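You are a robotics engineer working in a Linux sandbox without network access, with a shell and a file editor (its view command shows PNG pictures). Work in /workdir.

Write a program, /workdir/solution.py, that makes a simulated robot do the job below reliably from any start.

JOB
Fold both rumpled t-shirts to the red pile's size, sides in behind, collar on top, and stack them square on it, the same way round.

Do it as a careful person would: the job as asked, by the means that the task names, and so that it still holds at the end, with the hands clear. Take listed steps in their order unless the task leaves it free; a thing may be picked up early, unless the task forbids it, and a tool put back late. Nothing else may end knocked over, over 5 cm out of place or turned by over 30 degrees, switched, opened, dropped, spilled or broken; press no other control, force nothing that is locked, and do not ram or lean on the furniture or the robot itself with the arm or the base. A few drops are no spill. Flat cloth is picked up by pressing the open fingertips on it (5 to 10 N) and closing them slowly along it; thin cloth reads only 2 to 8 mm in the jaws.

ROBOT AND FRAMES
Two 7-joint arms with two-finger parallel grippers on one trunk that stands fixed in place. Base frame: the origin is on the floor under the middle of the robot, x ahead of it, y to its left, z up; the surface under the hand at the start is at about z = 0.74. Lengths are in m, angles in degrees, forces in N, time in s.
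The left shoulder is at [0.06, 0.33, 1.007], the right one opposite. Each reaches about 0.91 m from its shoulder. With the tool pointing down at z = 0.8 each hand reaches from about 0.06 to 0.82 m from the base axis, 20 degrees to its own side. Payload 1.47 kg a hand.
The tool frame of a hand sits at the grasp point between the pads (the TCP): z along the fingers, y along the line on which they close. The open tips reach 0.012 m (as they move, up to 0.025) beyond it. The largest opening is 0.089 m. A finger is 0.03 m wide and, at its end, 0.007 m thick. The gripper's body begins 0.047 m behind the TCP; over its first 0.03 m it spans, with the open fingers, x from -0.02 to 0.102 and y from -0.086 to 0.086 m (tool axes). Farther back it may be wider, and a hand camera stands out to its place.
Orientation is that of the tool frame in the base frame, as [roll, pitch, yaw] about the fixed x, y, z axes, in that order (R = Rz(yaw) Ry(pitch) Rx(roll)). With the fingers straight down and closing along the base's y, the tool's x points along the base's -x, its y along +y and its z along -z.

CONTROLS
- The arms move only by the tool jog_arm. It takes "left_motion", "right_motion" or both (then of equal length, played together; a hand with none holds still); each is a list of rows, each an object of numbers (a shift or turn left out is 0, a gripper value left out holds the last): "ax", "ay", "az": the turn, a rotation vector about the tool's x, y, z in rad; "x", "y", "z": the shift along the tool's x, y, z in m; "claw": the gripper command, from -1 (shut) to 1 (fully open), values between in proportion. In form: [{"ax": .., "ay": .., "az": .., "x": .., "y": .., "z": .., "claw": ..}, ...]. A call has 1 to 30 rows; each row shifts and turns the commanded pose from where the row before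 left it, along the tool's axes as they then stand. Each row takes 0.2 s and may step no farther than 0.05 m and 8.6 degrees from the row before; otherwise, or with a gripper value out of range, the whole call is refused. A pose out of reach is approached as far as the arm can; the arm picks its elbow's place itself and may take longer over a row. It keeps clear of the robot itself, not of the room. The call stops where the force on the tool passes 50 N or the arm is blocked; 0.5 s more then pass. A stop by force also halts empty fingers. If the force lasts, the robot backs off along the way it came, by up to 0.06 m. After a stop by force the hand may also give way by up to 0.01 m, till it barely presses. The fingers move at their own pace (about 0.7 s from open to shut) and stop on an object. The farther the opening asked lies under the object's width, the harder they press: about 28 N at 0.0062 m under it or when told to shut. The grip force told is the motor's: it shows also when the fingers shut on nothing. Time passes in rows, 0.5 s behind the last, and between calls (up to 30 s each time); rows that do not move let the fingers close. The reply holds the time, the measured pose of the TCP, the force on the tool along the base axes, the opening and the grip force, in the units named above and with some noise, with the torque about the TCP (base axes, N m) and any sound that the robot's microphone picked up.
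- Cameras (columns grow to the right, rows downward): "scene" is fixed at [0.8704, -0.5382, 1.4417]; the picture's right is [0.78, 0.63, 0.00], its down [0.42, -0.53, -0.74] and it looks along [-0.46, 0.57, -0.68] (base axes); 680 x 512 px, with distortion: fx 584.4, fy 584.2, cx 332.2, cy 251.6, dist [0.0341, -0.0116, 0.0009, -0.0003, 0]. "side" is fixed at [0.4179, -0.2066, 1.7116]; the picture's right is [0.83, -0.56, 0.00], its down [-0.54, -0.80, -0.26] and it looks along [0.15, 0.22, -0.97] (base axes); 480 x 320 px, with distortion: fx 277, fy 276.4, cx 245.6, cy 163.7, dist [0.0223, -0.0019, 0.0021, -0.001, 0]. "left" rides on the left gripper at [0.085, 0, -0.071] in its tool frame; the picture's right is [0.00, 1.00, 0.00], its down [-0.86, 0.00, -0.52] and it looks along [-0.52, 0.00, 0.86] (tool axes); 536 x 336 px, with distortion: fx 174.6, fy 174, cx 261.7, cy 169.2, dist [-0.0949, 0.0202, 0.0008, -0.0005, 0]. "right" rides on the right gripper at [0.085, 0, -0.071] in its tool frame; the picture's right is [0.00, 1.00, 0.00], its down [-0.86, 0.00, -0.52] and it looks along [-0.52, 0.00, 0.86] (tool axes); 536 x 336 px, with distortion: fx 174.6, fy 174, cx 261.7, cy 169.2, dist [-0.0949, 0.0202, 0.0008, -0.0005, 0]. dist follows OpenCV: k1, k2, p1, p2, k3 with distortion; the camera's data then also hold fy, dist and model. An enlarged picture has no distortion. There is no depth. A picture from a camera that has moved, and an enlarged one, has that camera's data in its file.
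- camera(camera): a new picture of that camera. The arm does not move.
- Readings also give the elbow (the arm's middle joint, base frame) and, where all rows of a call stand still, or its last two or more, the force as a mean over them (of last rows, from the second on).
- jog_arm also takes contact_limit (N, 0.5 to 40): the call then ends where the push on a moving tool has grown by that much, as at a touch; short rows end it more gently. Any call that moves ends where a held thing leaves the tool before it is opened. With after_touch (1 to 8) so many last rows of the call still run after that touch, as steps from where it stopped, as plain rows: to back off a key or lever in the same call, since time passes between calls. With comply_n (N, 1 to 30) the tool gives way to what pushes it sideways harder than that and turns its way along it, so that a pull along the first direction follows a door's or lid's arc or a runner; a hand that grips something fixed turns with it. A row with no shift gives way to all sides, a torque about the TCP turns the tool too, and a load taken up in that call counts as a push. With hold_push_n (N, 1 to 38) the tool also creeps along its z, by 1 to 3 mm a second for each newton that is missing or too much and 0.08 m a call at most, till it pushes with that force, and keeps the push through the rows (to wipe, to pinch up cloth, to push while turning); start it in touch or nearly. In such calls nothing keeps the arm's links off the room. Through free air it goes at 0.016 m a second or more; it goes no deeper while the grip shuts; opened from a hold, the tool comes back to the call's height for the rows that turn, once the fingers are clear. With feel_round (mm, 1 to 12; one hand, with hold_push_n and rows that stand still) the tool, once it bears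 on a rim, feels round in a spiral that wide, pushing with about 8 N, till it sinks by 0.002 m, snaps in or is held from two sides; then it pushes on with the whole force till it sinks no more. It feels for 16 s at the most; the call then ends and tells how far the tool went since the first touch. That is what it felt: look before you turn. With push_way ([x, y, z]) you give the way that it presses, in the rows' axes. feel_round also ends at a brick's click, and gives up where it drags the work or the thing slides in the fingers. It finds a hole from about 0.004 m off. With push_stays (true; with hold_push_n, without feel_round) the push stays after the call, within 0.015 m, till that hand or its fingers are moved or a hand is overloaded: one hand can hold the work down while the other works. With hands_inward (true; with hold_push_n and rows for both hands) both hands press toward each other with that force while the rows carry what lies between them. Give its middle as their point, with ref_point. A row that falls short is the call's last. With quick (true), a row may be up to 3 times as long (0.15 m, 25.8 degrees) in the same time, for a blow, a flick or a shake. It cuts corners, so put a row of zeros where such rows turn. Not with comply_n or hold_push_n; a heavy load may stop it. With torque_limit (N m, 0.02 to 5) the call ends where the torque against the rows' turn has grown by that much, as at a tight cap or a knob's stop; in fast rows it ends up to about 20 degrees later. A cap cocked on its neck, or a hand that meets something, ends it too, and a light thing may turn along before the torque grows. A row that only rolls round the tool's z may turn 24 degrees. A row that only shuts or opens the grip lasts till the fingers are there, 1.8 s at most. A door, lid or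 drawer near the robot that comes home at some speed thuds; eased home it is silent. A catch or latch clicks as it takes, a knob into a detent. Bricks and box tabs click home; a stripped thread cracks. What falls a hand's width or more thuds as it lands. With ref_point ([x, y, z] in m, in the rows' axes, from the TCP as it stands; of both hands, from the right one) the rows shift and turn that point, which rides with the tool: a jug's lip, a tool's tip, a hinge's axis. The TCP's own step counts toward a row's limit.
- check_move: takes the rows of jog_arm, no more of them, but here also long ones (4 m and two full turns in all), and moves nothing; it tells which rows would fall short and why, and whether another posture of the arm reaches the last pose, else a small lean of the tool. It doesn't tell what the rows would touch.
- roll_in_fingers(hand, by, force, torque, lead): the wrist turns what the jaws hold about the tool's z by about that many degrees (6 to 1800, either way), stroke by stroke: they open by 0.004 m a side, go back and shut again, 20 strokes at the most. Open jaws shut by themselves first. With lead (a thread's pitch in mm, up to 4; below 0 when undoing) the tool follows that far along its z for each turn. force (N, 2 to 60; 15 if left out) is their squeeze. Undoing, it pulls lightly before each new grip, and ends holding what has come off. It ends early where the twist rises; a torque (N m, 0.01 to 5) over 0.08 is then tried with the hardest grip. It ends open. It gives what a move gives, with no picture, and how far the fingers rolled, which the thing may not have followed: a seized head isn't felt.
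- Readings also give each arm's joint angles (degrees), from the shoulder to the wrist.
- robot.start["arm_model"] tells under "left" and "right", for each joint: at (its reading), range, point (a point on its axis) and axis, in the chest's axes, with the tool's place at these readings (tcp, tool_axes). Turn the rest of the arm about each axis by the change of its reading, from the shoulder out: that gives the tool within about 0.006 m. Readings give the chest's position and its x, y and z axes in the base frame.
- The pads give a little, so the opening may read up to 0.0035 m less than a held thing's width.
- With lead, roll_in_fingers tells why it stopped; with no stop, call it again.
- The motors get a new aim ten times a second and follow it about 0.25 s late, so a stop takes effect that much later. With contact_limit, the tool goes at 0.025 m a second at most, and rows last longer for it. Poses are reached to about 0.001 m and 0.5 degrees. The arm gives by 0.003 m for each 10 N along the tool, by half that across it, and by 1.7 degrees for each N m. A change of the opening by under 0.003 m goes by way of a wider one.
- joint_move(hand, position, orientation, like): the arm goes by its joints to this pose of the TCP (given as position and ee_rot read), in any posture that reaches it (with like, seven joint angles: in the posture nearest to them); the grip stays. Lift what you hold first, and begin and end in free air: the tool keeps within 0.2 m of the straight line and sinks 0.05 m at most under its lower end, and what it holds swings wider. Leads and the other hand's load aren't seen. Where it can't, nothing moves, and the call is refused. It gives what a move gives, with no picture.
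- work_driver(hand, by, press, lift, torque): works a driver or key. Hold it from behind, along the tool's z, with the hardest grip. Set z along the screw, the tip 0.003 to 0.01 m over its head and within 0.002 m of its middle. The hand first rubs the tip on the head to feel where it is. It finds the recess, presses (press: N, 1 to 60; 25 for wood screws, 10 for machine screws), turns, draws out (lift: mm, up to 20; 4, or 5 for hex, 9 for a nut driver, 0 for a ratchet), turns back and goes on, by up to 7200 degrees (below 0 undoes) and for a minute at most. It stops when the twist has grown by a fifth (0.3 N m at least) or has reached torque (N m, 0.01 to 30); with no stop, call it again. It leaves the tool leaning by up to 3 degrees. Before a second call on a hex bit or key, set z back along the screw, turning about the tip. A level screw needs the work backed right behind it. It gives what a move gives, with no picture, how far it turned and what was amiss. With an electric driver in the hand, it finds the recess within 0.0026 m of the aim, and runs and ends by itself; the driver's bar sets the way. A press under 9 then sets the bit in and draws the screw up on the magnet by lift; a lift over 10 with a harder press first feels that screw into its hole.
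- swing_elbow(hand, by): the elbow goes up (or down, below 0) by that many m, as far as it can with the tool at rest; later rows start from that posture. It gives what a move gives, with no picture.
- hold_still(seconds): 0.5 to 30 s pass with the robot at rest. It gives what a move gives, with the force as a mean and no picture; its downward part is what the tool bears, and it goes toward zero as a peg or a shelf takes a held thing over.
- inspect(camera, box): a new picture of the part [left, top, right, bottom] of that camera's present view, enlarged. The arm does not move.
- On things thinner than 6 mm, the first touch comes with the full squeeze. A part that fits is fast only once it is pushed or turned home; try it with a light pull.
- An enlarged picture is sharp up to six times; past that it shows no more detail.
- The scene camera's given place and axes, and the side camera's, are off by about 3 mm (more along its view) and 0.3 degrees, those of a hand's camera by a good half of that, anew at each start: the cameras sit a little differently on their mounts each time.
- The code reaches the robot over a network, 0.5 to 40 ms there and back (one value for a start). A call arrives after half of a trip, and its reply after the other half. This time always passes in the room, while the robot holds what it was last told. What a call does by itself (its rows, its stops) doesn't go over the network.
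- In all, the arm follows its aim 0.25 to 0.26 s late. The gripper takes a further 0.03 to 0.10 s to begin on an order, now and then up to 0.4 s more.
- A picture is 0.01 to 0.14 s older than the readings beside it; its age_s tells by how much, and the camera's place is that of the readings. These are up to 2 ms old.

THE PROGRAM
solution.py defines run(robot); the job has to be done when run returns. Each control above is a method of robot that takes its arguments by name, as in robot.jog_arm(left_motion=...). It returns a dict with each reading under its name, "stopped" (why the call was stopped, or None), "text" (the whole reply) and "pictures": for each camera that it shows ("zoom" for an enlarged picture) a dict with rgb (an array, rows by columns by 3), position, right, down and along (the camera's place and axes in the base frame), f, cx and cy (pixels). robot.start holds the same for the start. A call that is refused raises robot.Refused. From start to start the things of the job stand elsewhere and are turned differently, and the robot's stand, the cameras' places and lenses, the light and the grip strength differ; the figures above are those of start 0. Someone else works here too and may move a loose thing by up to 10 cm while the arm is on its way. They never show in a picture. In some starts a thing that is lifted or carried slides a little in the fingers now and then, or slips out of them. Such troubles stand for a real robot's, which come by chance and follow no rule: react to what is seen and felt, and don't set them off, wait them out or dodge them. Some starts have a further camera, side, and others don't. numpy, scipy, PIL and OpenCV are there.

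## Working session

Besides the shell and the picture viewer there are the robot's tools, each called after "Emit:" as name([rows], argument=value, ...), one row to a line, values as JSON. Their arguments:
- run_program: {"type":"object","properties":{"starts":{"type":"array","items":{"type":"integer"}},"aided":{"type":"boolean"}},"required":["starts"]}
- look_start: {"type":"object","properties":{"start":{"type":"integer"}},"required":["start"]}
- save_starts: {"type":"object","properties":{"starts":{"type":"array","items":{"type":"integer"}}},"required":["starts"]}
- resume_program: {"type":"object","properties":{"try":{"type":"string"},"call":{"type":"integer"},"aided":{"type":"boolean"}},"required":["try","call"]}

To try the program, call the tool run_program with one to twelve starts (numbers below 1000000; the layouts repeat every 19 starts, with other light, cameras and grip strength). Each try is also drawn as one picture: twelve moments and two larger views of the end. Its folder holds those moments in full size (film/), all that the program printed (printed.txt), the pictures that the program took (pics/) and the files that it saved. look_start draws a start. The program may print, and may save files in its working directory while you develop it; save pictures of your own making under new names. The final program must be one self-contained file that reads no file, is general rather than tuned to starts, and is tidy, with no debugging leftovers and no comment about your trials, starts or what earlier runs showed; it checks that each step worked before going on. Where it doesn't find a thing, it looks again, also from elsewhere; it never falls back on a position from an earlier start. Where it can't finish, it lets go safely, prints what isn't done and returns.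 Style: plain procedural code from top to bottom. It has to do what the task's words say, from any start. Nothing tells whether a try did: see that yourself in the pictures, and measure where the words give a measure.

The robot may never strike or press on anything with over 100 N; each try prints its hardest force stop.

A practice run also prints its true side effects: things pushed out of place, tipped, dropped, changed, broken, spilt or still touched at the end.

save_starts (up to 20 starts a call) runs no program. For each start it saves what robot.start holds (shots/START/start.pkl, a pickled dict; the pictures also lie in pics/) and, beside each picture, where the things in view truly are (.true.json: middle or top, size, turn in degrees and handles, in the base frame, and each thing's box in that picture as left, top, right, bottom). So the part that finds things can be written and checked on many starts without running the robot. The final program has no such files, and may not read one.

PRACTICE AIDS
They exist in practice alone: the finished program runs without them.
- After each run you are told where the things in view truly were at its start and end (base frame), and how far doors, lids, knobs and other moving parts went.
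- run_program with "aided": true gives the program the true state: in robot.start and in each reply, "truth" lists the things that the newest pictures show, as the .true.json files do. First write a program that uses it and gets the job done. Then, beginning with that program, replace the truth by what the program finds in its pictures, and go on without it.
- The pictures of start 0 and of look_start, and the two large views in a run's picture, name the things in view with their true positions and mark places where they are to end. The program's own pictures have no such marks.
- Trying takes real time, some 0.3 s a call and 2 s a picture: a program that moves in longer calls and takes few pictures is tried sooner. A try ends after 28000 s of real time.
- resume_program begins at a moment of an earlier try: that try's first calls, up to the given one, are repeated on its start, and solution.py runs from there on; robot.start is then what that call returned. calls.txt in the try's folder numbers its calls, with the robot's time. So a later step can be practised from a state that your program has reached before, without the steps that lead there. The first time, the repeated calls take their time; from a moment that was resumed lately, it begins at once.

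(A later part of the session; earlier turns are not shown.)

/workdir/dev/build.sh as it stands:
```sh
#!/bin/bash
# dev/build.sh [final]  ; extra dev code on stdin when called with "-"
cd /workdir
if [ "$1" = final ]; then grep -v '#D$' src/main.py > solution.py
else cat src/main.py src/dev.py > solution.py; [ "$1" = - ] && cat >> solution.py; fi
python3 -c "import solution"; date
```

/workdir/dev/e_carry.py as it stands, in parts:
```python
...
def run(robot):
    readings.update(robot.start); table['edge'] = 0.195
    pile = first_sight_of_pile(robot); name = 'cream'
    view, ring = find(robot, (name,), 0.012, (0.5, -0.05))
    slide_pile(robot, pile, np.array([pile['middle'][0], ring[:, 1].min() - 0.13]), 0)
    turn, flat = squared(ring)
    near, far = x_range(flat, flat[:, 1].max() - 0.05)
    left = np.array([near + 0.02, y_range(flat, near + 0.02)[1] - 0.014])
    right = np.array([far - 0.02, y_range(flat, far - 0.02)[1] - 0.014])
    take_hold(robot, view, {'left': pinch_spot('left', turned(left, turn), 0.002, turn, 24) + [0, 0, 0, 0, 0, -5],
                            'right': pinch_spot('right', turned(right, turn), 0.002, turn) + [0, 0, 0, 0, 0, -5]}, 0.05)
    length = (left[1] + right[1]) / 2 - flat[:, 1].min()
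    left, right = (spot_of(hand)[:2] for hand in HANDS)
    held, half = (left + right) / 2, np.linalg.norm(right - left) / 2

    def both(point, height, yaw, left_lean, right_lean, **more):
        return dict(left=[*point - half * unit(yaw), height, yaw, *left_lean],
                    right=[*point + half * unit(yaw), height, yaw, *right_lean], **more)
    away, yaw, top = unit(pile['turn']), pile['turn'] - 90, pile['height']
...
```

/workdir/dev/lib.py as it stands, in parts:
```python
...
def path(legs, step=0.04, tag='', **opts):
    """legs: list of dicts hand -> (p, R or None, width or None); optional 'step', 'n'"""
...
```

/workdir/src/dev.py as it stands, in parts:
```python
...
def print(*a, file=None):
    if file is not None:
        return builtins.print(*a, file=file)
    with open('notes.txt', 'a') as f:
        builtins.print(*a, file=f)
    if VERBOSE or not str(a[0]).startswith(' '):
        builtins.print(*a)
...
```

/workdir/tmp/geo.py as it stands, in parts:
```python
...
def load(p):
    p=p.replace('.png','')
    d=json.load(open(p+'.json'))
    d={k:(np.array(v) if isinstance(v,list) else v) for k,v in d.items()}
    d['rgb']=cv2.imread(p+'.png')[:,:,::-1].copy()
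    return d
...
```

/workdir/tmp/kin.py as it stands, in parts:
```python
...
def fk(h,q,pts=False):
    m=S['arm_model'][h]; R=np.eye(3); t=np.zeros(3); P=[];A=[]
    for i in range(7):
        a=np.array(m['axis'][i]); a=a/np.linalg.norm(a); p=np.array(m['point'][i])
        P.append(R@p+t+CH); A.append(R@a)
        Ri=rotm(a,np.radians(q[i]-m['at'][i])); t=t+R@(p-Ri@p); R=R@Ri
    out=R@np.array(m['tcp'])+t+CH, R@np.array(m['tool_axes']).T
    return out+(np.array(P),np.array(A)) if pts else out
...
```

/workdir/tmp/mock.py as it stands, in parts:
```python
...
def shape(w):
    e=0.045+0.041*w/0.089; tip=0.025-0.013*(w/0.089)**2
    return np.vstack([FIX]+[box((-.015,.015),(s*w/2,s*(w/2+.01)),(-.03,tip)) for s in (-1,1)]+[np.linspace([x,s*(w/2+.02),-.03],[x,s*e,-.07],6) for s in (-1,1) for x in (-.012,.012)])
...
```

View /workdir/tmp/a.png

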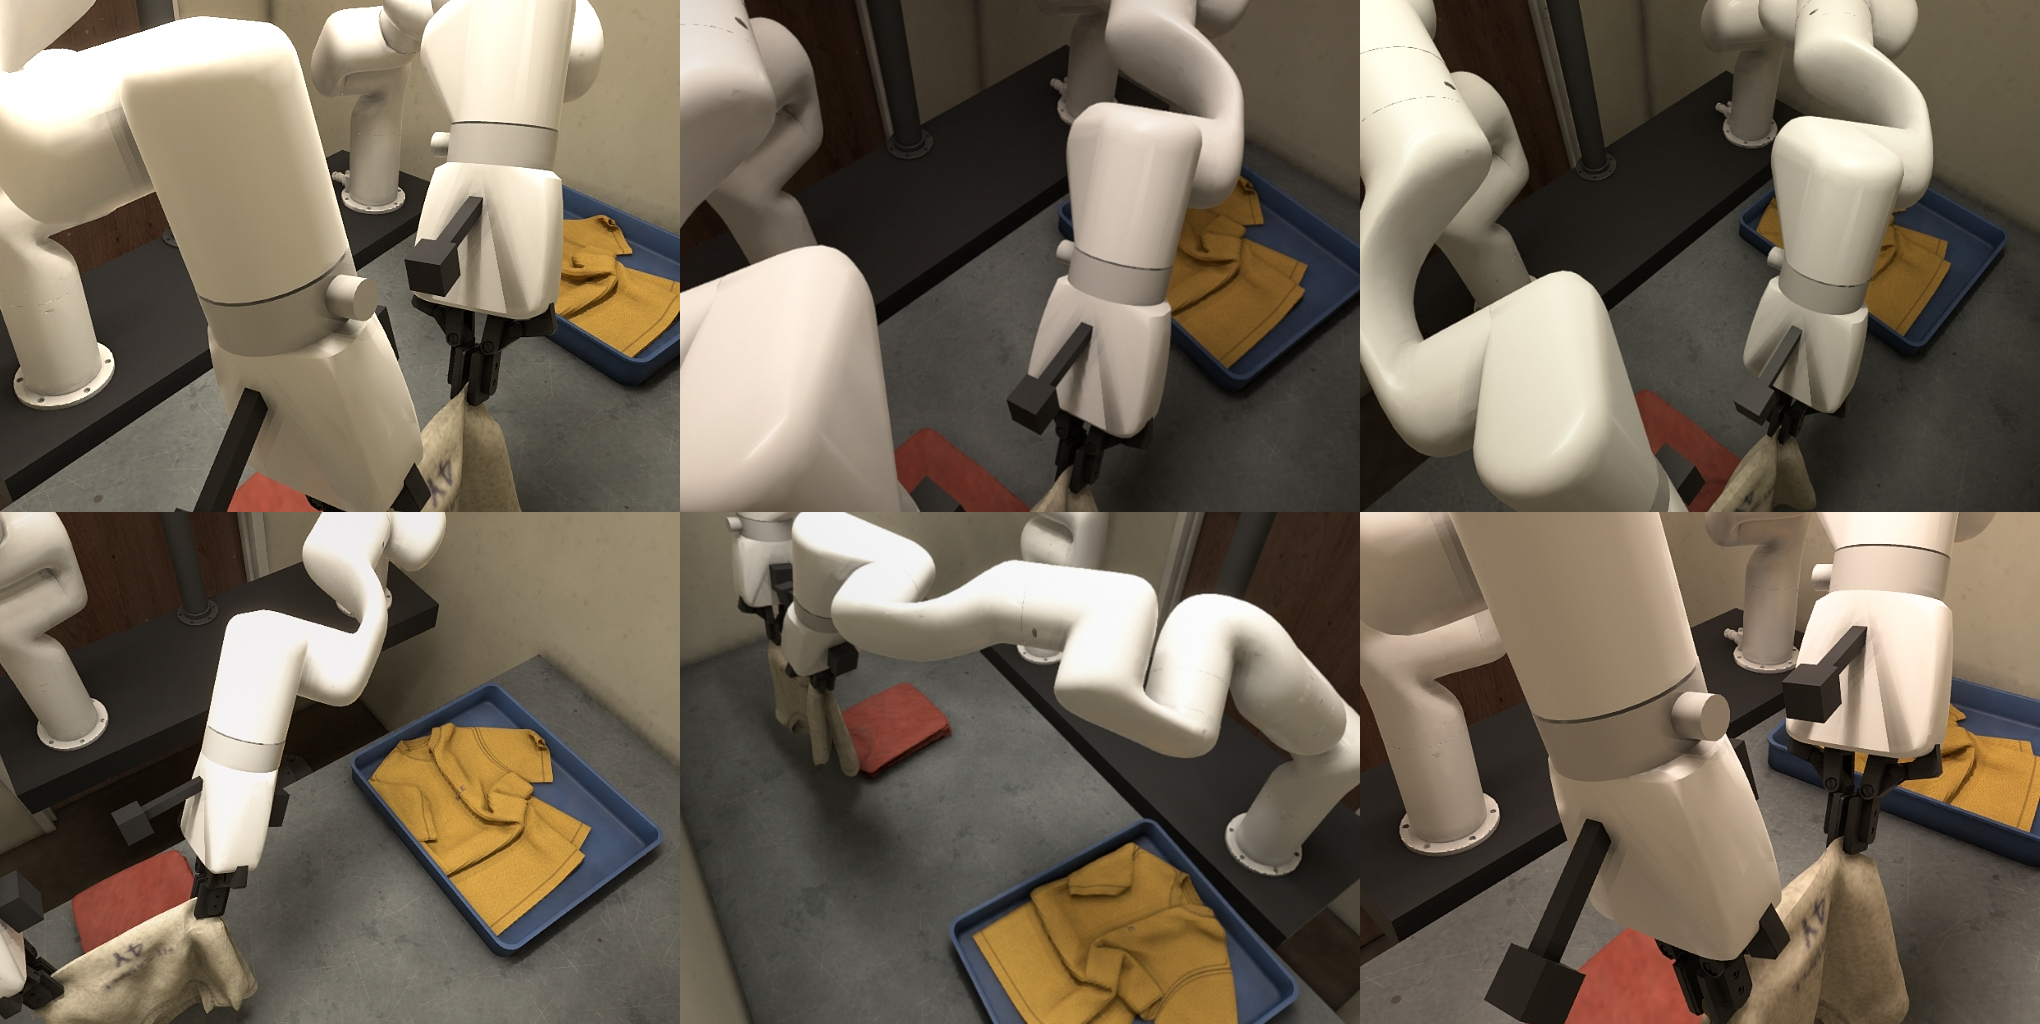

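```bash
cd /workdir; python3 - <<'E'
import pickle
s=pickle.load(open('shots/0/start.pkl','rb'))
for j in s['arm_model']['left']['joints'] if 'joints' in s['arm_model']['left'] else []: print(j['range'])
E
sed -i 's/left = np.array(\[near + 0.02, y_range(flat, near + 0.02)\[1\] - 0.014\])/left = np.array([near + 0.03, y_range(flat, near + 0.02)[1] - 0.02])/; s/right = np.array(\[far - 0.02, y_range(flat, far - 0.02)\[1\] - 0.014\])/right = np.array([far - 0.02, y_range(flat, far - 0.02)[1] - 0.02])/; s/+ \[0, 0, 0, 0, 0, -5\]/+ [0, 0, 0, 0, 0, -3]/; s/}, 0.05)/}, 0.056)/' dev/e_carry.py; head -14 dev/e_carry.py; dev/build.sh - < dev/e_carry.py
```

```text
VERBOSE = True
def run(robot):
    readings.update(robot.start); table['edge'] = 0.195
    pile = first_sight_of_pile(robot); name = 'cream'
    view, ring = find(robot, (name,), 0.012, (0.5, -0.05))
    slide_pile(robot, pile, np.array([pile['middle'][0], ring[:, 1].min() - 0.13]), 0)
    turn, flat = squared(ring)
    near, far = x_range(flat, flat[:, 1].max() - 0.05)
    left = np.array([near + 0.03, y_range(flat, near + 0.02)[1] - 0.02])
    right = np.array([far - 0.02, y_range(flat, far - 0.02)[1] - 0.02])
    take_hold(robot, view, {'left': pinch_spot('left', turned(left, turn), 0.002, turn, 24) + [0, 0, 0, 0, 0, -3],
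                            'right': pinch_spot('right', turned(right, turn), 0.002, turn) + [0, 0, 0, 0, 0, -3]}, 0.056)
    length = (left[1] + right[1]) / 2 - flat[:, 1].min()
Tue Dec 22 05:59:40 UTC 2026
```

Emit:
resume_program(try="026_start249", call=81)

```text
start 249: the program ran to its end; ended at 197 s after 35 calls; force stops 0; side effects: sample pile was pushed out of place; picture: runs/030_start249/film.png
truly, at the start (base frame, m): yellow t-shirt middle [0.46, 0.326, 0.753]; cream t-shirt middle [0.408, -0.21, 0.751]; sample basket middle [0.48, 0.341, 0.765], turned -101.0 degrees
truly, at the end (base frame, m): yellow t-shirt middle [0.46, 0.326, 0.753]; cream t-shirt middle [0.422, -0.306, 0.794]; sample basket middle [0.48, 0.341, 0.765], turned -101.0 degrees
   drift right [ 0.419 -0.628] [ 0.    -0.003] match 0.99
   pile [ 0.418 -0.299] 4.9 expected [ 0.419 -0.303]
   drift right [0.587 0.01 ] [-0.0015  0.0015] match 0.99
   pressed [(0.0047, 4.5), (0.0022, 5.1)]
   widths [0.0038, 0.0077]
   stacked cream [-0.098 -0.115] [0.119 0.098] middle [ 0.008 -0.006]
```

```bash
cd /workdir; ls runs/030_start249/pics | grep png | tr '\n' ' '; python3 - <<'E'
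import glob,cv2,numpy as np
fs=sorted(glob.glob('runs/030_start249/pics/*_zoom.png'))
ims=[cv2.imread(f) for f in [fs[-4],fs[-2],fs[-1]]]
ims=[cv2.resize(i,(int(i.shape[1]*560/i.shape[0]),560)) for i in ims]
cv2.imwrite('tmp/a.png',np.hstack(ims))
E
```

```text
103_zoom.png 105_right.png 107_right.png 108_zoom.png 110_right.png 111_zoom.png 114_right.png 121_right.png 122_zoom.png 125_right.png 137_zoom.png 141_right.png 142_zoom.png 
```

View /workdir/tmp/a.png

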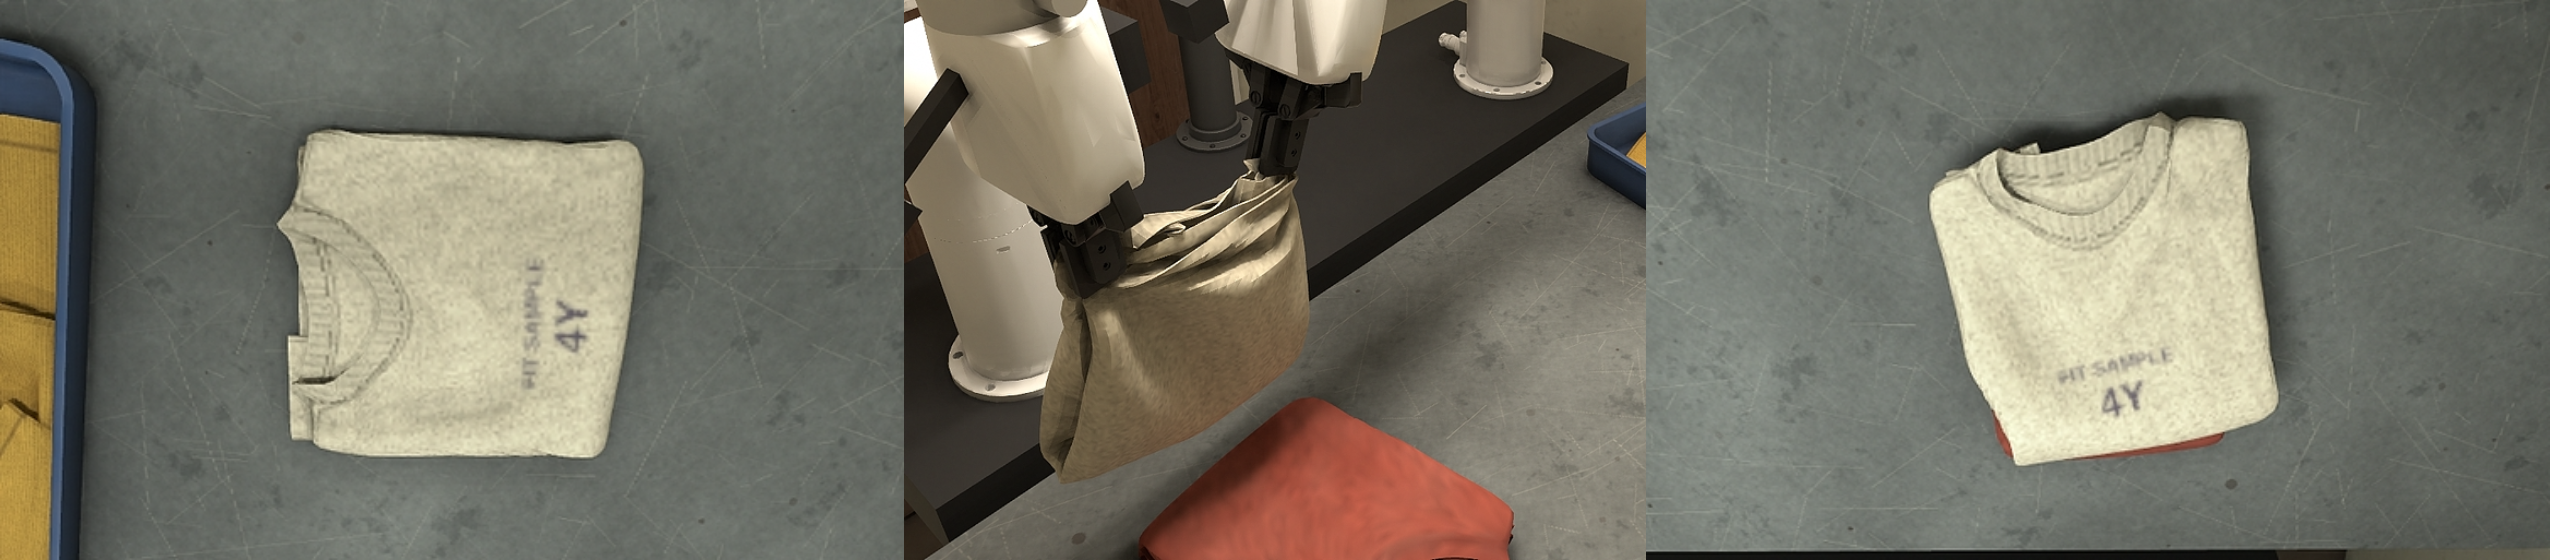

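```bash
cd /workdir; python3 - <<'E'
import pickle
s=pickle.load(open('shots/0/start.pkl','rb'))
m=s['arm_model']['left']; print(m.keys() if hasattr(m,'keys') else type(m))
for k,v in m.items(): print(k, [ (j['range']) for j in v] if k=='joints' else v)
E
cat tmp/mock.py; cat tmp/kin.py
```

```text
dict_keys(['at', 'range', 'point', 'axis', 'slides', 'tcp', 'tool_axes'])
at [38.75, -18.55, -15.12, 121.41, -4.89, 76.59, -154.48]
range [[-175.0, 175.0], [-116.0, 118.0], [-175.0, 175.0], [-3.0, 181.0], [-175.0, 175.0], [-95.0, 178.0], [-175.0, 175.0]]
point [[0.06, 0.33, 0.0], [0.06, 0.33, 0.0], [-0.0127, 0.3883, 0.2778], [0.0334, 0.3689, 0.2939], [0.353, 0.2236, 0.2896], [0.353, 0.2236, 0.2896], [0.4216, 0.1909, 0.1926]]
axis [[0.0, 0.0, -1.0], [0.626, 0.7798, 0.0], [0.2481, -0.1991, -0.9481], [0.4115, 0.9076, -0.083], [-0.8778, 0.4191, 0.2319], [0.4309, 0.9024, 0.0], [0.0, 0.0, 1.0]]
slides [False, False, False, False, False, False, False]
tcp [0.4216, 0.1909, 0.0428]
tool_axes [[-1.0, 0.0001, 0.0], [0.0001, 1.0, 0.0], [0.0, 0.0, -1.0]]
import sys,glob,os,time; sys.path.insert(0,'/workdir/tmp'); sys.path.insert(0,'/workdir')
os.makedirs('/workdir/tmp/mock',exist_ok=True); os.chdir('/workdir/tmp/mock')
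from geo import load
import solution as S, numpy as np, cv2
from scipy.spatial.transform import Rotation as Rot
def cut(f,kinds,h,near):
    v=S.top_view(load(f),h); ring=S.outline(v,kinds,near); m=np.zeros(S.GX.shape,'u1')
    cv2.fillPoly(m,[np.round((ring-[S.GX[0,0],S.GY[0,0]])/S.RES)[:,::-1].astype('i4')],1)
    return dict(rgb=v['rgb'],m=m,h=h,d=np.zeros(2),ring=ring)
Z=lambda r,k:sorted(glob.glob(r+'/pics/*zoom.png'))[k]
FL=os.environ.get('FLAT','/workdir/runs/014_start213')
def seg(p,q,a,b):
    t=np.linspace(0,1,9)[:,None]; return np.linalg.norm((p+t*(q-p))[:,None]-(a+t*(b-a))[None],axis=2).min()
from scipy.spatial import cKDTree
def box(x,y,z):
    g=[np.linspace(a,b,max(2,int(abs(b-a)/0.008)+2)) for a,b in (x,y,z)]; return np.stack(np.meshgrid(*g),-1).reshape(-1,3)
FIX=np.vstack([box((-w,w),(-.05,.05),(z,z)) for z,w in zip(np.linspace(-.05,-.15,12),np.linspace(.025,.037,12))]+[box((-.056,-.033),(-.017,.017),(-.12,-.083)),box((.073,.108),(-.0125,.0125),(-.1,-.068)),np.linspace([.08,0,-.095],[.035,0,-.125],8)]+[[[.04*np.cos(a),.04*np.sin(a),z] for a in np.arange(0,6.28,.3) for z in np.arange(-.28,-.15,.01)]])
def shape(w):
    e=0.045+0.041*w/0.089; tip=0.025-0.013*(w/0.089)**2
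    return np.vstack([FIX]+[box((-.015,.015),(s*w/2,s*(w/2+.01)),(-.03,tip)) for s in (-1,1)]+[np.linspace([x,s*(w/2+.02),-.03],[x,s*e,-.07],6) for s in (-1,1) for x in (-.012,.012)])
class Robot:
    class Refused(Exception): pass
    def __init__(s,r):
        s.P={h:[np.array([0.43,y,1.03]),S.tool_pose([0,0,0,180,0,0])[1]] for h,y in (('left',.19),('right',-.13))}
        s.w={'left':.089,'right':.089}; s.t=0; s.edge=S.table_edge(load(r+'/pics/004_right.png'))
        s.L={'basket':cut(r+'/pics/005_left.png',('basket','yellow'),0.05,(0.5,0.3)),'red':cut(Z(r,2),('red',),0.042,(0.5,-0.55)),'cream':cut(Z(r,0),('cream',),0.006,(0.5,-0.2)),'yellow':cut(Z(r,1),('yellow',),0.006,(0.5,0.3))}
        s.L['basket']['rgb']=np.zeros_like(s.L['basket']['rgb'])+[50,70,120]
        s.start=s.reply(); s.close=9; s.maxlean=0; s.tag=''; s.rep={}
    def reply(s,**k):
        d=dict(t=s.t,stopped=None,text='',**k)
        for h,(p,R) in s.P.items():
            d.update({h+'_position':p.tolist(),h+'_ee_rot':Rot.from_matrix(R).as_euler('xyz',degrees=True).tolist(),h+'_width':max(s.w[h],0.004),h+'_contact_force':[0,0,9],h+'_joint angles':[0]*7})
        return d
    def check(s):
        caps={}; pts={}
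        for h,(p,R) in s.P.items():
            d=p-S.SHOULDER[h]-0.247*R[:,2]; al=d@R[:,2]; sl=0.648-np.hypot(al,np.linalg.norm(d-al*R[:,2])-0.075)
            if sl<0.002: print('  REACH',s.tag,h,p.round(3),round(sl,3))
            z=R[:,2];x=R[:,0];y=R[:,1]
            caps[h]=[(p-0.17*z,p-0.27*z,0.045)]; pts[h]=p+shape(s.w[h])@R.T
            rr=np.linalg.norm((p-0.247*z-S.SHOULDER[h])[:2]); ol=np.degrees(np.arcsin(z[:2]@S.unit(S.heading(p-S.SHOULDER[h]))))
            if pts[h][len(FIX)-1::-1,2].min()<0.76: print('  LOW',s.tag,h,pts[h][:len(FIX),2].min())
            W=p-0.247*z; sh=S.SHOULDER[h]; o=W-sh; o=o-(o@z)*z; W2=W-0.075*o/np.linalg.norm(o); D=W2-sh; n=np.linalg.norm(D); u=D/n; v=np.array([0,0,1.])-u[2]*u; v/=np.linalg.norm(v)
            a=(0.09-0.1225+n*n)/(2*n); E=sh+a*u+np.sqrt(max(0.09-a*a,0))*v; caps[h]+=[(sh,E,0.055),(E,W2,0.05)]
            lean=np.degrees(np.arccos(min(1,-z[2]))); r=s.rep.setdefault(s.tag,[9,0,99]); r[1]=max(r[1],lean); r[2]=min(r[2],np.degrees(np.arccos((W2-E)@z/np.linalg.norm(W2-E))))
        c,i,j=min((seg(a,b,c,d)-r1-r2,i,j) for i,(a,b,r1) in enumerate(caps['left']) for j,(c,d,r2) in enumerate(caps['right']))
        d,k=cKDTree(pts['left']).query(pts['right'],distance_upper_bound=0.1)
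        if d.min()<c: c=d.min(); j=shape(s.w['right'])[d.argmin()].round(2); i=shape(s.w['left'])[k[d.argmin()]].round(2)
        r[0]=min(r[0],c)
        if c<0.015: print('  CLOSE',s.tag,round(c,3),i,j,s.P['left'][0].round(2),s.P['right'][0].round(2))
    def jog_arm(s,left_motion=None,right_motion=None,contact_limit=None):
        M={h:m for h,m in (('left',left_motion),('right',right_motion)) if m}
        n=len(list(M.values())[0]); assert 1<=n<=30 and all(len(m)==n for m in M.values())
        stop=None
        for i in range(n):
            for h,m in M.items():
                r=m[i]; d=np.array([r['x'],r['y'],r['z']]); w=np.array([r['ax'],r['ay'],r['az']]); assert np.linalg.norm(d)<=0.05 and np.linalg.norm(w)<=0.15
                s.P[h]=[s.P[h][0]+s.P[h][1]@d,s.P[h][1]@Rot.from_rotvec(w).as_matrix()]
                if 'claw' in r: assert -1<=r['claw']<=1; s.w[h]=(r['claw']+1)/2*0.089
            s.check(); s.t+=0.2
            if contact_limit and contact_limit<2 and np.linalg.norm(s.P['left'][0]-s.P['right'][0])>0.375: stop='touch'; break
        s.t+=0.5; r=s.reply(); r['stopped']=stop; return r
    def joint_move(s,hand,position,orientation,like):
        s.P[hand]=[np.array(position),Rot.from_euler('xyz',orientation,degrees=True).as_matrix()]; s.check(); s.t+=2
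        if abs(like[6])>165: print('  J7',s.tag,hand,like[6])
        return s.reply()
    def render(s,h,f,cx,cy):
        p,R=s.P[h]; c=dict(position=p+R@[0.085,0,-0.071],right=R@[0,1.,0],down=R@[-0.857,0,-0.515],along=R@[-0.515,0,0.857],f=f,cx=cx,cy=cy)
        u,v=np.meshgrid(np.arange(536),np.arange(336)); D=((u-cx)/f)[...,None]*c['right']+((v-cy)/f)[...,None]*c['down']+c['along']
        def hit(z): return (c['position']+D*((0.74+z-c['position'][2])/np.minimum(D[...,2],-1e-3))[...,None])[...,:2]
        im=np.where((hit(0)[...,0]>s.edge)[...,None],np.array([105,105,100.]),25.)
        for l in s.L.values():
            g=((hit(l['h'])-l['d']-[S.GX[0,0],S.GY[0,0]])/S.RES).astype('f4')
            m=cv2.remap(l['m'],g[...,1],g[...,0],cv2.INTER_NEAREST)>0; im[m]=cv2.remap(l['rgb'].astype('f4'),g[...,1],g[...,0],cv2.INTER_LINEAR)[m]
        c['rgb']=im.astype('u1'); return c
    def camera(s,camera):
        return s.reply(pictures={camera:s.render(camera,174.,262.,169.)} if camera in s.P else {})
    def inspect(s,camera,box):
        k=min(536/(box[2]-box[0]),336/(box[3]-box[1])); mx,my=(box[0]+box[2])/2,(box[1]+box[3])/2
        return s.reply(pictures={'zoom':s.render(camera,174*k,268+(262-mx)*k,168+(169-my)*k)})
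def hook(name,after=None):
    f=O[name]
    def g(*a,**k):
        R.tag=name; r=f(*a,**k)
        if after: after(*a,**k)
        R.tag='-'; return r
    setattr(S,name,g)
O={n:getattr(S,n) for n in ['hang_up','lay_out','fold_far_side','fold_in_half','push_pile','lay_on_pile','work_area','laid_parts','pick_up_folded']}
C={}
def put(k,h,d=None,near=(0.5,-0.15)):
    n='yellow' if 'on' in C else 'cream'; l=cut(Z(FL,k),('cream',),h,near)
    if n=='yellow': l['rgb']=l['rgb']*[1,0.78,0.3]
    l['d']=np.array([C['area']['near']-0.41,C['area']['hem']]) if d is None else d-S.middle(l['ring']); R.L[n]=l; return n
def wa(*a): R.tag='area'; C['area']=O['work_area'](*a); return C['area']
def lp(*a): p=O['laid_parts'](*a); p['neat']=True; return p
def pushed(robot,pile,goal,turn):
    for n in ['red']+C.get('on',[]): R.L[n]['d']=R.L[n]['d']+goal-pile['middle']
def laid(robot,turn,length,pile):
    n=put(3,0.05,pile['middle'],(0.5,-0.36)); C['on']=C.get('on',[])+[n]
S.work_area=wa; S.laid_parts=lp
hook('hang_up'); hook('pick_up_folded'); hook('lay_out',lambda *a:put(0,0.006)); hook('fold_far_side',lambda *a:put(1,0.008)); hook('fold_in_half',lambda *a:put(2,0.012)); hook('push_pile',pushed); hook('lay_on_pile',laid)
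for st in sys.argv[1:]:
    C.clear(); S.table['edge']=0.4; R=Robot(glob.glob('/workdir/runs/01[12]_start'+st)[0]); print('=====',st); t=time.time(); S.run(R)
    print('sim',round(R.t),'cpu',round(time.time()-t),' '.join('%s(%.3f %d %d)'%(k[:8],a,b,c) for k,(a,b,c) in R.rep.items() if k not in ('','area')))
import numpy as np, pickle
from scipy.spatial.transform import Rotation as Rot
from scipy.optimize import least_squares
S=pickle.load(open('/workdir/shots/4/start.pkl','rb'))
CH=np.array(S['chest position'])
def rotm(a,t):
    K=np.array([[0,-a[2],a[1]],[a[2],0,-a[0]],[-a[1],a[0],0]]); return np.eye(3)+np.sin(t)*K+(1-np.cos(t))*K@K
def fk(h,q,pts=False):
    m=S['arm_model'][h]; R=np.eye(3); t=np.zeros(3); P=[];A=[]
    for i in range(7):
        a=np.array(m['axis'][i]); a=a/np.linalg.norm(a); p=np.array(m['point'][i])
        P.append(R@p+t+CH); A.append(R@a)
        Ri=rotm(a,np.radians(q[i]-m['at'][i])); t=t+R@(p-Ri@p); R=R@Ri
    out=R@np.array(m['tcp'])+t+CH, R@np.array(m['tool_axes']).T
    return out+(np.array(P),np.array(A)) if pts else out
def ik(h,p,R,q0):
    m=S['arm_model'][h]; lo,hi=np.array(m['range']).T; q=np.array(q0,float)
    for it in range(100):
        a,B,P,A=fk(h,q,True)
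        e=np.r_[p-a,0.3*Rot.from_matrix(R@B.T).as_rotvec()]
        if np.linalg.norm(e)<3e-4: break
        J=np.vstack([np.cross(A,a-P).T,0.3*A.T])
        dq=J.T@np.linalg.solve(J@J.T+1e-3*np.eye(6),e)
        q=np.clip(q+np.degrees(dq)*min(1,0.3/np.abs(dq).max()),lo,hi)
    return q,np.linalg.norm(e)
if __name__=='__main__':
    for h in ['left','right']:
        a,B,P,A=fk(h,np.zeros(7),True); print(h,a.round(3),B.round(2)); print(P.round(3)); print(A.round(2))
    for z in [0.76,1.0,1.2]:
      for lean in [0,15,30,45,60]:
        r=0.5; q=[0,0,0,90,0,90,0]
        while True:
            R=(Rot.from_euler('z',180,degrees=True)*Rot.from_euler('y',180+lean,degrees=True)).as_matrix()
            q,e=ik('right',np.array([0.06+r,-0.33,z]),R,q)
            if e>2e-3: break
            r+=0.01; ql=q
        print(z,lean,R[:,2].round(2),round(r-0.01,2),ql.round())
```

```bash
cd /workdir; for r in runs/026_*; do echo == $r; grep -h '   pile \|Sliding' $r/printed.txt | sed 's/   pile //; s/expected/->/; s/  */ /g' | tr '\n' '|' ; echo; done
```

```text
== runs/026_start247
[ 0.615 -0.572] 0.0 -> [ 0.615 -0.572]|[ 0.53 -0.346] -5.0 -> [ 0.516 -0.36 ]|[ 0.526 -0.357] -4.0 -> [ 0.516 -0.36 ]|[ 0.596 -0.563] -4.0 -> [ 0.615 -0.572]|[ 0.629 -0.567] -2.0 -> [ 0.615 -0.572]|[ 0.629 -0.567] -2.0 -> [ 0.629 -0.567]|Sliding the pile: something is in the way beside the pile.|[ 0.629 -0.567] -2.0 -> [ 0.629 -0.567]|[ 0.543 -0.356] -12.0 -> [ 0.516 -0.368]|[ 0.525 -0.36 ] -14.0 -> [ 0.516 -0.368]|[ 0.582 -0.539] -9.0 -> [ 0.629 -0.567]|[ 0.647 -0.551] -1.0 -> [ 0.629 -0.567]|[ 0.62 -0.559] -3.0 -> [ 0.629 -0.567]|
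== runs/026_start248
[ 0.468 -0.528] 2.7 -> [ 0.469 -0.528]|[ 0.481 -0.323] 6.7 -> [ 0.49 -0.326]|Sliding the pile: the pile has moved.|[ 0.481 -0.322] 6.7 -> [ 0.481 -0.323]|[ 0.468 -0.53 ] 3.7 -> [ 0.468 -0.528]|[ 0.468 -0.53 ] 3.7 -> [ 0.468 -0.53 ]|[ 0.485 -0.315] 5.7 -> [ 0.49 -0.315]|[ 0.477 -0.536] 3.7 -> [ 0.468 -0.53 ]|
== runs/026_start249
[ 0.419 -0.526] 1.8 -> [ 0.419 -0.526]|[ 0.466 -0.328] 3.8 -> [ 0.49 -0.333]|[ 0.499 -0.327] 5.8 -> [ 0.49 -0.333]|[ 0.421 -0.524] 7.8 -> [ 0.419 -0.526]|[ 0.421 -0.524] 7.8 -> [ 0.421 -0.524]|[ 0.477 -0.297] 4.8 -> [ 0.49 -0.293]|[ 0.442 -0.527] 7.8 -> [ 0.421 -0.524]|[ 0.412 -0.533] 10.8 -> [ 0.421 -0.524]|
== runs/026_start251
[ 0.515 -0.575] 1.8 -> [ 0.515 -0.574]|[ 0.49 -0.338] 4.8 -> [ 0.49 -0.348]|[ 0.507 -0.571] 1.8 -> [ 0.515 -0.575]|[ 0.507 -0.571] 1.8 -> [ 0.507 -0.571]|[ 0.491 -0.336] 2.8 -> [ 0.49 -0.342]|[ 0.505 -0.571] -0.2 -> [ 0.507 -0.571]|
== runs/026_start253
[ 0.42 -0.623] 1.9 -> [ 0.421 -0.623]|[ 0.466 -0.391] 4.9 -> [ 0.49 -0.399]|[ 0.5 -0.392] 7.9 -> [ 0.49 -0.399]|[ 0.421 -0.616] 7.9 -> [ 0.42 -0.623]|[ 0.422 -0.617] 7.9 -> [ 0.421 -0.616]|[ 0.478 -0.396] 5.9 -> [ 0.49 -0.398]|[ 0.449 -0.612] 8.9 -> [ 0.422 -0.617]|[ 0.419 -0.619] 9.9 -> [ 0.422 -0.617]|
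== runs/026_start256
[ 0.421 -0.479] 2.4 -> [ 0.421 -0.479]|[ 0.47 -0.281] 5.4 -> [ 0.49 -0.284]|[ 0.5 -0.281] 7.4 -> [ 0.49 -0.284]|[ 0.433 -0.481] 13.4 -> [ 0.421 -0.479]|[ 0.433 -0.481] 13.4 -> [ 0.433 -0.481]|[ 0.49 -0.277] 6.4 -> [ 0.49 -0.272]|[ 0.464 -0.491] 12.4 -> [ 0.433 -0.481]|[ 0.429 -0.489] 14.4 -> [ 0.433 -0.481]|
== runs/026_start257
[ 0.421 -0.626] 2.2 -> [ 0.421 -0.626]|[ 0.47 -0.356] 5.2 -> [ 0.49 -0.36]|[ 0.499 -0.356] 7.2 -> [ 0.49 -0.36]|[ 0.416 -0.63 ] 7.2 -> [ 0.421 -0.626]|[ 0.416 -0.63 ] 7.2 -> [ 0.416 -0.63 ]|[ 0.477 -0.358] 6.2 -> [ 0.49 -0.356]|[ 0.442 -0.636] 9.2 -> [ 0.416 -0.63 ]|[ 0.418 -0.637] 12.2 -> [ 0.416 -0.63 ]|
== runs/026_start258
[ 0.612 -0.574] 0.0 -> [ 0.612 -0.574]|[ 0.521 -0.341] -5.0 -> [ 0.513 -0.351]|[ 0.58 -0.566] -3.0 -> [ 0.612 -0.574]|[ 0.62 -0.563] 2.0 -> [ 0.612 -0.574]|[ 0.62 -0.563] 2.0 -> [ 0.62 -0.563]|[ 0.529 -0.342] -3.0 -> [ 0.513 -0.35 ]|[ 0.597 -0.56 ] 0.0 -> [ 0.62 -0.563]|Sliding the pile: something is in the way beside the pile.|[ 0.598 -0.56 ] 0.0 -> [ 0.597 -0.56 ]|[ 0.626 -0.555] 4.0 -> [ 0.62 -0.563]|
== runs/026_start259
[ 0.567 -0.522] 0.0 -> [ 0.567 -0.521]|[ 0.497 -0.304] -3.0 -> [ 0.49 -0.317]|[ 0.554 -0.515] -4.0 -> [ 0.567 -0.522]|[ 0.554 -0.515] -4.0 -> [ 0.554 -0.515]|[ 0.49 -0.288] -4.0 -> [ 0.49 -0.299]|[ 0.539 -0.507] -8.0 -> [ 0.554 -0.515]|
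== runs/026_start260

== runs/026_start264
[ 0.422 -0.628] 2.7 -> [ 0.421 -0.628]|[ 0.471 -0.353] 5.7 -> [ 0.49 -0.356]|[ 0.431 -0.63 ] 4.7 -> [ 0.422 -0.628]|[ 0.431 -0.63 ] 4.7 -> [ 0.431 -0.63 ]|[ 0.479 -0.365] 5.7 -> [ 0.49 -0.366]|[ 0.445 -0.627] 5.7 -> [ 0.431 -0.63 ]|
== runs/026_start265
```

```bash
cd /workdir; grep -B3 'Sliding' runs/026_*/printed.txt | cut -c1-160; for r in 247 258; do grep -B8 -A1 'contact_limit\|touch' runs/026_start$r/log.txt | grep -v '^    l' | cut -c1-170 | tail -22; done
```

```text
runs/026_start247/printed.txt-   size yellow [0.191 0.219] fill 0.91
runs/026_start247/printed.txt-   pile [ 0.629 -0.567] -2.0 expected [ 0.629 -0.567]
runs/026_start247/printed.txt-   drift right [ 0.689 -0.672] [-0.0015 -0.0015] match 0.99
runs/026_start247/printed.txt:Sliding the pile: something is in the way beside the pile.
--
runs/026_start248/printed.txt-   drift right [ 0.602 -0.142] [-0.003   0.0015] match 1.00
runs/026_start248/printed.txt-   pressed [(0.0023, 5.5), (0.0053, 7.4)]
runs/026_start248/printed.txt-   drift right [ 0.488 -0.217] [-0.0315  0.006 ] match 0.89
runs/026_start248/printed.txt:Sliding the pile: the pile has moved.
--
runs/026_start258/printed.txt-   drift right [ 0.486 -0.236] [0.0015 0.015 ] match 0.94
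runs/026_start258/printed.txt-   pile [ 0.597 -0.56 ] 0.0 expected [ 0.62  -0.563]
runs/026_start258/printed.txt-   drift right [ 0.476 -0.544] [-0.0015  0.    ] match 0.99
runs/026_start258/printed.txt:Sliding the pile: something is in the way beside the pile.
```

```bash
cd /workdir; grep '!' runs/026_start247/log.txt | sort | uniq -c | cut -c1-200; for r in 247 258; do grep -n '^    r .*, -0.00[0-9], \|^    r .*, -0.01[0-9], \|^    r .*, 0.00[0-9], .*w=0.08'  runs/026_start$r/log.txt | cut -c1-150; done; grep -h 'drift right' runs/026_*/printed.txt | awk '{print}' | grep -v 'match 1.00\|match 0.9[5-9]' | cut -c1-100
```

```text
      1     ! stopped in row 14 (right hand): the force on the tool changed by as much as was asked; the commanded pose now lies on the row's line, as far along as the tool got
      2     ! stopped in row 19 (right hand): the force on the tool changed by as much as was asked; the commanded pose now lies on the row's line, as far along as the tool got
      4     ! stopped in row 3 (right hand): the force on the tool changed by as much as was asked; the commanded pose now lies on the row's line, as far along as the tool got
13:    r [0.501, -0.548, 0.455, -0.007, 7.5, -0.1] F=[1.1, 0.4, 0.3] w=0.0888 q=[-28, 4, 0, 71, 4, 98, -28]
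133:    r [0.756, -0.313, 0.13, -90.9, -0.003, -0.2] F=[0.1, -0.3, 0.0] w=0.0883 q=[2, 55, -2, 47, 1, 79, 92]
179:    r [0.596, -0.415, 0.01, -1.6, -0.006, -0.2] F=[-0.1, 0.8, 0.3] w=0.0038 q=[9, 31, -19, 111, 14, 40, -17]
205:    r [0.661, -0.716, -0.007, 90.003, 4.789, 4.706] F=[0.5, 0.3, -0.3] w=0.0887 q=[-38, 66, 8, 49, -1, 64, -125]
226:    r [0.605, -0.213, -0.008, 84.81, -0.978, -11.86] F=[0.7, -0.2, 0.6] w=0.0887 q=[19, 36, -4, 102, -12, 47, -60]
229:    r [0.59, -0.263, -0.011, 90.096, -0.966, -11.902] F=[-0.7, 0.2, 1.7] w=0.0887 q=[15, 33, -4, 109, -14, 42, -68]
245:    r [0.621, -0.183, 0.133, 2.1, -0.004, 0.1] F=[-0.5, 0.2, 0.1] w=0.0887 q=[27, 25, -14, 96, 7, 60, 8]
255:    r [0.615, -0.181, 0.006, 2.1, -0.011, 0.3] F=[-2.0, 1.2, 7.3] w=0.0503 q=[25, 36, -11, 102, 10, 43, 6]
258:    r [0.615, -0.181, 0.005, 2.1, -0.015, 0.4] F=[-1.9, 1.1, 6.6] w=0.0503 q=[25, 36, -11, 102, 10, 43, 6]
285:    r [0.484, -0.21, -0.011, 86.321, -0.573, -11.988] F=[-0.2, 0.6, -0.4] w=0.0889 q=[12, 20, 8, 130, -24, 37, -47]
306:    r [0.44, -0.506, -0.009, -4.379, 7.9, -0.306] F=[-0.2, -0.2, -0.2] w=0.0889 q=[-29, 12, 4, 147, 9, 14, -30]
309:    r [0.498, -0.516, -0.008, -0.064, 8.099, -0.903] F=[-1.2, -0.4, 1.0] w=0.0889 q=[-26, 19, 3, 135, 5, 18, -28]
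315:    r [0.5, -0.573, 0.455, -0.017, 19.0, -0.102] F=[-0.2, 0.6, -0.2] w=0.0889 q=[-30, -5, -4, 86, 10, 83, -34]
392:    r [0.478, -0.399, 0.2, 62.9, -0.002, -0.224] F=[-0.3, -0.1, -0.5] w=0.0889 q=[-35, -9, 24, 127, 4, 62, -76]
425:    r [0.462, -0.332, 0.189, -90.3, -0.001, -0.2] F=[0.2, 0.3, 0.6] w=0.0886 q=[-75, -34, 65, 130, 32, 69, 63]
458:    r [0.501, -0.103, 0.455, -0.009, 10.7, -0.101] F=[-0.6, -0.1, 1.2] w=0.0885 q=[35, 2, -4, 75, -5, 94, 29]
475:    r [0.688, -0.711, -0.005, 88.078, 7.798, 3.05] F=[1.1, 0.0, 1.7] w=0.0888 q=[-38, 69, 10, 46, -2, 61, -121]
479:    r [0.688, -0.711, 0.008, 87.971, 7.807, 3.136] F=[-0.2, 0.2, -0.4] w=0.0884 q=[-38, 67, 10, 46, -2, 62, -121]
506:    r [0.687, -0.711, -0.006, 87.964, 7.614, 3.342] F=[0.3, 0.0, 2.1] w=0.0889 q=[-37, 68, 9, 46, -1, 62, -122]
510:    r [0.576, -0.472, -0.012, 90.059, 0.588, 7.801] F=[1.0, -2.6, 3.0] w=0.0889 q=[-31, 33, 14, 111, 0, 39, -109]
528:    r [0.717, -0.316, -0.011, -11.821, -11.509, 2.61] F=[0.5, 0.1, 0.1] w=0.0889 q=[-1, 67, 3, 45, 0, 79, 12]
590:    r [0.496, -0.209, -0.011, 75.8, -2.895, -11.439] F=[0.5, 0.4, 0.0] w=0.0886 q=[11, 23, 8, 125, -20, 41, -40]
594:    r [0.552, -0.439, -0.003, 87.89, -3.303, -12.092] F=[-0.6, 1.9, 3.1] w=0.0887 q=[-10, 26, 2, 118, -22, 39, -79]
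612:    r [0.429, -0.467, -0.008, -9.107, 7.982, -1.38] F=[-0.5, 0.4, 0.6] w=0.0883 q=[-26, 8, 6, 152, 4, 12, -15]
615:    r [0.518, -0.505, -0.011, -1.861, 7.767, -1.147] F=[-1.1, 0.6, 0.6] w=0.0883 q=[-27, 21, 5, 132, 0, 19, -20]
633:    r [0.809, -0.475, -0.008, -1.033, 11.432, -4.449] F=[-0.7, -0.7, 1.3] w=0.0883 q=[-10, 68, 0, 49, -3, 51, -8]
643:    r [0.501, -0.567, 0.454, -0.018, 20.3, -0.102] F=[-0.2, -0.4, -0.2] w=0.0883 q=[-30, -6, -3, 88, 11, 81, -34]
121:    r [0.644, -0.363, 0.001, -88.5, -0.003, 0.1] F=[-0.6, -0.4, 5.1] w=0.0455 q=[9, 38, -14, 100, 13, 44, 77]
214:    r [0.658, -0.715, -0.009, 90.106, 4.178, 5.312] F=[0.5, 0.5, 0.7] w=0.0888 q=[-39, 67, 9, 48, -2, 65, -125]
217:    r [0.557, -0.455, -0.008, 89.786, 0.228, 7.799] F=[-1.1, 0.3, -0.2] w=0.0888 q=[-31, 29, 15, 117, 1, 37, -108]
228:    r [0.501, -0.08, 0.455, -0.009, 10.3, -0.101] F=[-0.8, 0.2, -0.2] w=0.0888 q=[35, 5, -2, 71, -5, 95, 32]
276:    r [0.486, -0.197, -0.009, 84.889, -1.176, -12.043] F=[0.3, -0.2, 0.0] w=0.0887 q=[14, 21, 8, 127, -22, 39, -46]
300:    r [0.493, -0.543, -0.007, -0.235, 7.998, -0.53] F=[-1.1, -0.3, 0.0] w=0.0887 q=[-33, 20, 6, 133, 4, 20, -31]
386:    r [0.5, -0.185, 0.455, -0.014, 15.5, -0.101] F=[0.0, 0.0, -0.3] w=0.0885 q=[21, -10, 0, 90, -6, 86, 21]
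418:    r [0.596, -0.396, 0.13, 0.1, -0.001, 0.5] F=[0.3, -0.7, -0.1] w=0.0887 q=[12, 19, -22, 107, 9, 56, -13]
457:    r [0.672, -0.703, -0.008, 92.011, 4.525, 4.767] F=[0.0, -0.4, 1.2] w=0.0890 q=[-38, 68, 10, 47, -3, 65, -125]
461:    r [0.568, -0.454, -0.009, 90.179, 0.273, 8.001] F=[0.3, -0.2, 0.5] w=0.0890 q=[-31, 31, 15, 114, 0, 38, -108]
477:    r [0.606, -0.174, 0.133, -1.3, -0.002, -0.1] F=[-1.1, 0.1, 0.1] w=0.0890 q=[31, 23, -18, 99, 8, 59, 12]
480:    r [0.606, -0.174, 0.134, -1.3, -0.002, -0.1] F=[0.4, 0.2, 0.1] w=0.0890 q=[31, 23, -18, 99, 8, 59, 12]
505:    r [0.5, -0.342, 0.455, 0.009, 10.4, 0.101] F=[-0.5, 0.0, -1.1] w=0.0889 q=[-1, -11, -1, 89, 0, 91, -2]
517:    r [0.486, -0.196, -0.008, 87.08, -0.793, -11.675] F=[0.5, -0.4, 0.4] w=0.0889 q=[14, 21, 8, 128, -22, 38, -48]
520:    r [0.578, -0.458, -0.009, 91.586, -0.757, -11.826] F=[-0.6, 1.3, 0.7] w=0.0889 q=[-11, 30, 1, 115, -21, 36, -85]
538:    r [0.436, -0.542, -0.006, -0.214, 7.899, -0.228] F=[0.7, -0.9, 0.5] w=0.0889 q=[-34, 13, 4, 144, 10, 16, -40]
541:    r [0.436, -0.542, 0.008, 0.279, 8.001, -0.259] F=[0.4, -0.2, -0.7] w=0.0889 q=[-34, 11, 3, 144, 10, 19, -40]
556:    r [0.5, -0.56, 0.455, -0.015, 17.3, -0.102] F=[0.7, -0.6, -0.4] w=0.0886 q=[-31, -5, -1, 85, 9, 85, -32]
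568:    r [0.435, -0.542, -0.012, 0.014, 8.2, 0.201] F=[-0.8, -0.2, 0.8] w=0.0886 q=[-34, 14, 4, 144, 12, 16, -42]
572:    r [0.499, -0.55, -0.007, 1.752, 7.918, -0.454] F=[-2.2, -0.8, 1.6] w=0.0886 q=[-29, 21, 2, 131, 8, 21, -36]
583:    r [0.499, -0.42, 0.289, -0.2, -0.001, -0.3] F=[-0.2, -0.4, 0.5] w=0.0886 q=[-12, -6, 0, 109, 0, 77, -11]
   drift right [ 0.481 -0.251] [-0.003   0.0015] match 0.94
   drift right [ 0.488 -0.217] [-0.0315  0.006 ] match 0.89
   drift right [ 0.487 -0.217] [-0.03   0.006] match 0.87
   drift right [ 0.494 -0.21 ] [-0.0195  0.0225] match 0.86
   drift right [ 0.563 -0.541] [0.0135 0.0045] match 0.90
   drift right [ 0.674 -0.368] [-0.0135 -0.0135] match 0.94
   drift right [ 0.48  -0.236] [-0.003   0.0045] match 0.89
   drift right [ 0.484 -0.233] [-0.0075  0.012 ] match 0.88
   drift right [ 0.552 -0.405] [-0.0105 -0.0165] match 0.94
   drift right [ 0.543 -0.172] [0.     0.0165] match 0.92
   drift right [ 0.595 -0.535] [0.0165 0.003 ] match 0.91
   drift right [ 0.743 -0.372] [-0.012 -0.018] match 0.94
   drift right [ 0.48  -0.234] [0.0045 0.018 ] match 0.91
   drift right [ 0.486 -0.236] [0.0015 0.015 ] match 0.94
   drift right [ 0.464 -0.199] [0.     0.0015] match 0.94
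   drift right [ 0.683 -0.38 ] [-0.0105 -0.0195] match 0.93
   drift right [ 0.55  -0.385] [-0.0075 -0.0165] match 0.89
   drift right [ 0.49  -0.249] [-0.0015  0.0075] match 0.92
   drift right [ 0.498 -0.261] [-0.0075  0.0225] match 0.92
```

```bash
cd /workdir; cat > tmp/elb.py <<'E'
import sys,glob,re; sys.path.insert(0,'/workdir/tmp')
from kin import *
for r in sorted(glob.glob('/workdir/runs/'+sys.argv[1])):
    out=r[-9:]
    for h in ('left','right'):
        Q=[eval(l.split('q=')[1]) for l in open(r+'/log.txt') if l.startswith('    '+h[0]+' [')]
        E=np.array([fk(h,q,True)[2][3] for q in Q]); Q=np.array(Q)
        out+=' | %s x %.2f..%.2f y %.2f..%.2f z>%.2f J3 %d J5 %d J6>%d J7 %d'%(h[0],E[:,0].min(),E[:,0].max(),E[:,1].min(),E[:,1].max(),E[:,2].min(),abs(Q[:,2]).max(),abs(Q[:,4]).max(),Q[:,5].min(),abs(Q[:,6]).max())
    print(out)
E
python3 tmp/elb.py '026_*'
```

```text
_start247 | l x 0.04..0.34 y 0.06..0.40 z>1.03 J3 52 J5 38 J6>24 J7 157 | r x 0.01..0.35 y -0.50..-0.16 z>1.06 J3 65 J5 32 J6>12 J7 125
_start248 | l x -0.03..0.31 y 0.09..0.43 z>1.09 J3 122 J5 44 J6>26 J7 158 | r x 0.02..0.35 y -0.47..-0.09 z>1.08 J3 115 J5 36 J6>24 J7 142
_start249 | l x 0.04..0.32 y 0.09..0.35 z>1.09 J3 125 J5 46 J6>23 J7 153 | r x -0.15..0.35 y -0.46..-0.09 z>1.08 J3 116 J5 35 J6>6 J7 151
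_start251 | l x 0.02..0.31 y 0.06..0.38 z>1.07 J3 53 J5 43 J6>25 J7 156 | r x 0.02..0.34 y -0.50..-0.14 z>1.11 J3 61 J5 24 J6>25 J7 138
_start253 | l x -0.00..0.31 y 0.06..0.37 z>1.02 J3 54 J5 34 J6>17 J7 161 | r x -0.15..0.33 y -0.52..-0.18 z>1.13 J3 86 J5 132 J6>-81 J7 151
_start256 | l x 0.06..0.32 y 0.05..0.45 z>1.10 J3 116 J5 51 J6>21 J7 149 | r x -0.15..0.35 y -0.43..-0.10 z>1.07 J3 49 J5 26 J6>6 J7 156
_start257 | l x 0.03..0.30 y 0.05..0.37 z>1.07 J3 88 J5 39 J6>27 J7 160 | r x -0.15..0.33 y -0.53..-0.16 z>1.12 J3 119 J5 34 J6>6 J7 150
_start258 | l x 0.03..0.35 y 0.07..0.40 z>1.06 J3 56 J5 42 J6>27 J7 152 | r x 0.01..0.35 y -0.51..-0.13 z>1.07 J3 59 J5 22 J6>14 J7 125
_start259 | l x -0.01..0.35 y 0.09..0.40 z>1.09 J3 69 J5 47 J6>25 J7 159 | r x 0.02..0.35 y -0.49..-0.11 z>1.07 J3 115 J5 33 J6>32 J7 125
_start260 | l x 0.04..0.31 y 0.06..0.36 z>1.06 J3 15 J5 12 J6>46 J7 154 | r x 0.04..0.29 y -0.37..-0.30 z>1.19 J3 33 J5 15 J6>37 J7 87
_start264 | l x 0.03..0.31 y 0.06..0.35 z>1.06 J3 54 J5 42 J6>25 J7 153 | r x 0.03..0.33 y -0.51..-0.15 z>1.14 J3 119 J5 34 J6>19 J7 151
_start265 | l x 0.03..0.31 y 0.06..0.41 z>1.00 J3 39 J5 58 J6>-9 J7 162 | r x 0.01..0.33 y -0.42..-0.16 z>1.14 J3 116 J5 37 J6>34 J7 87
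```

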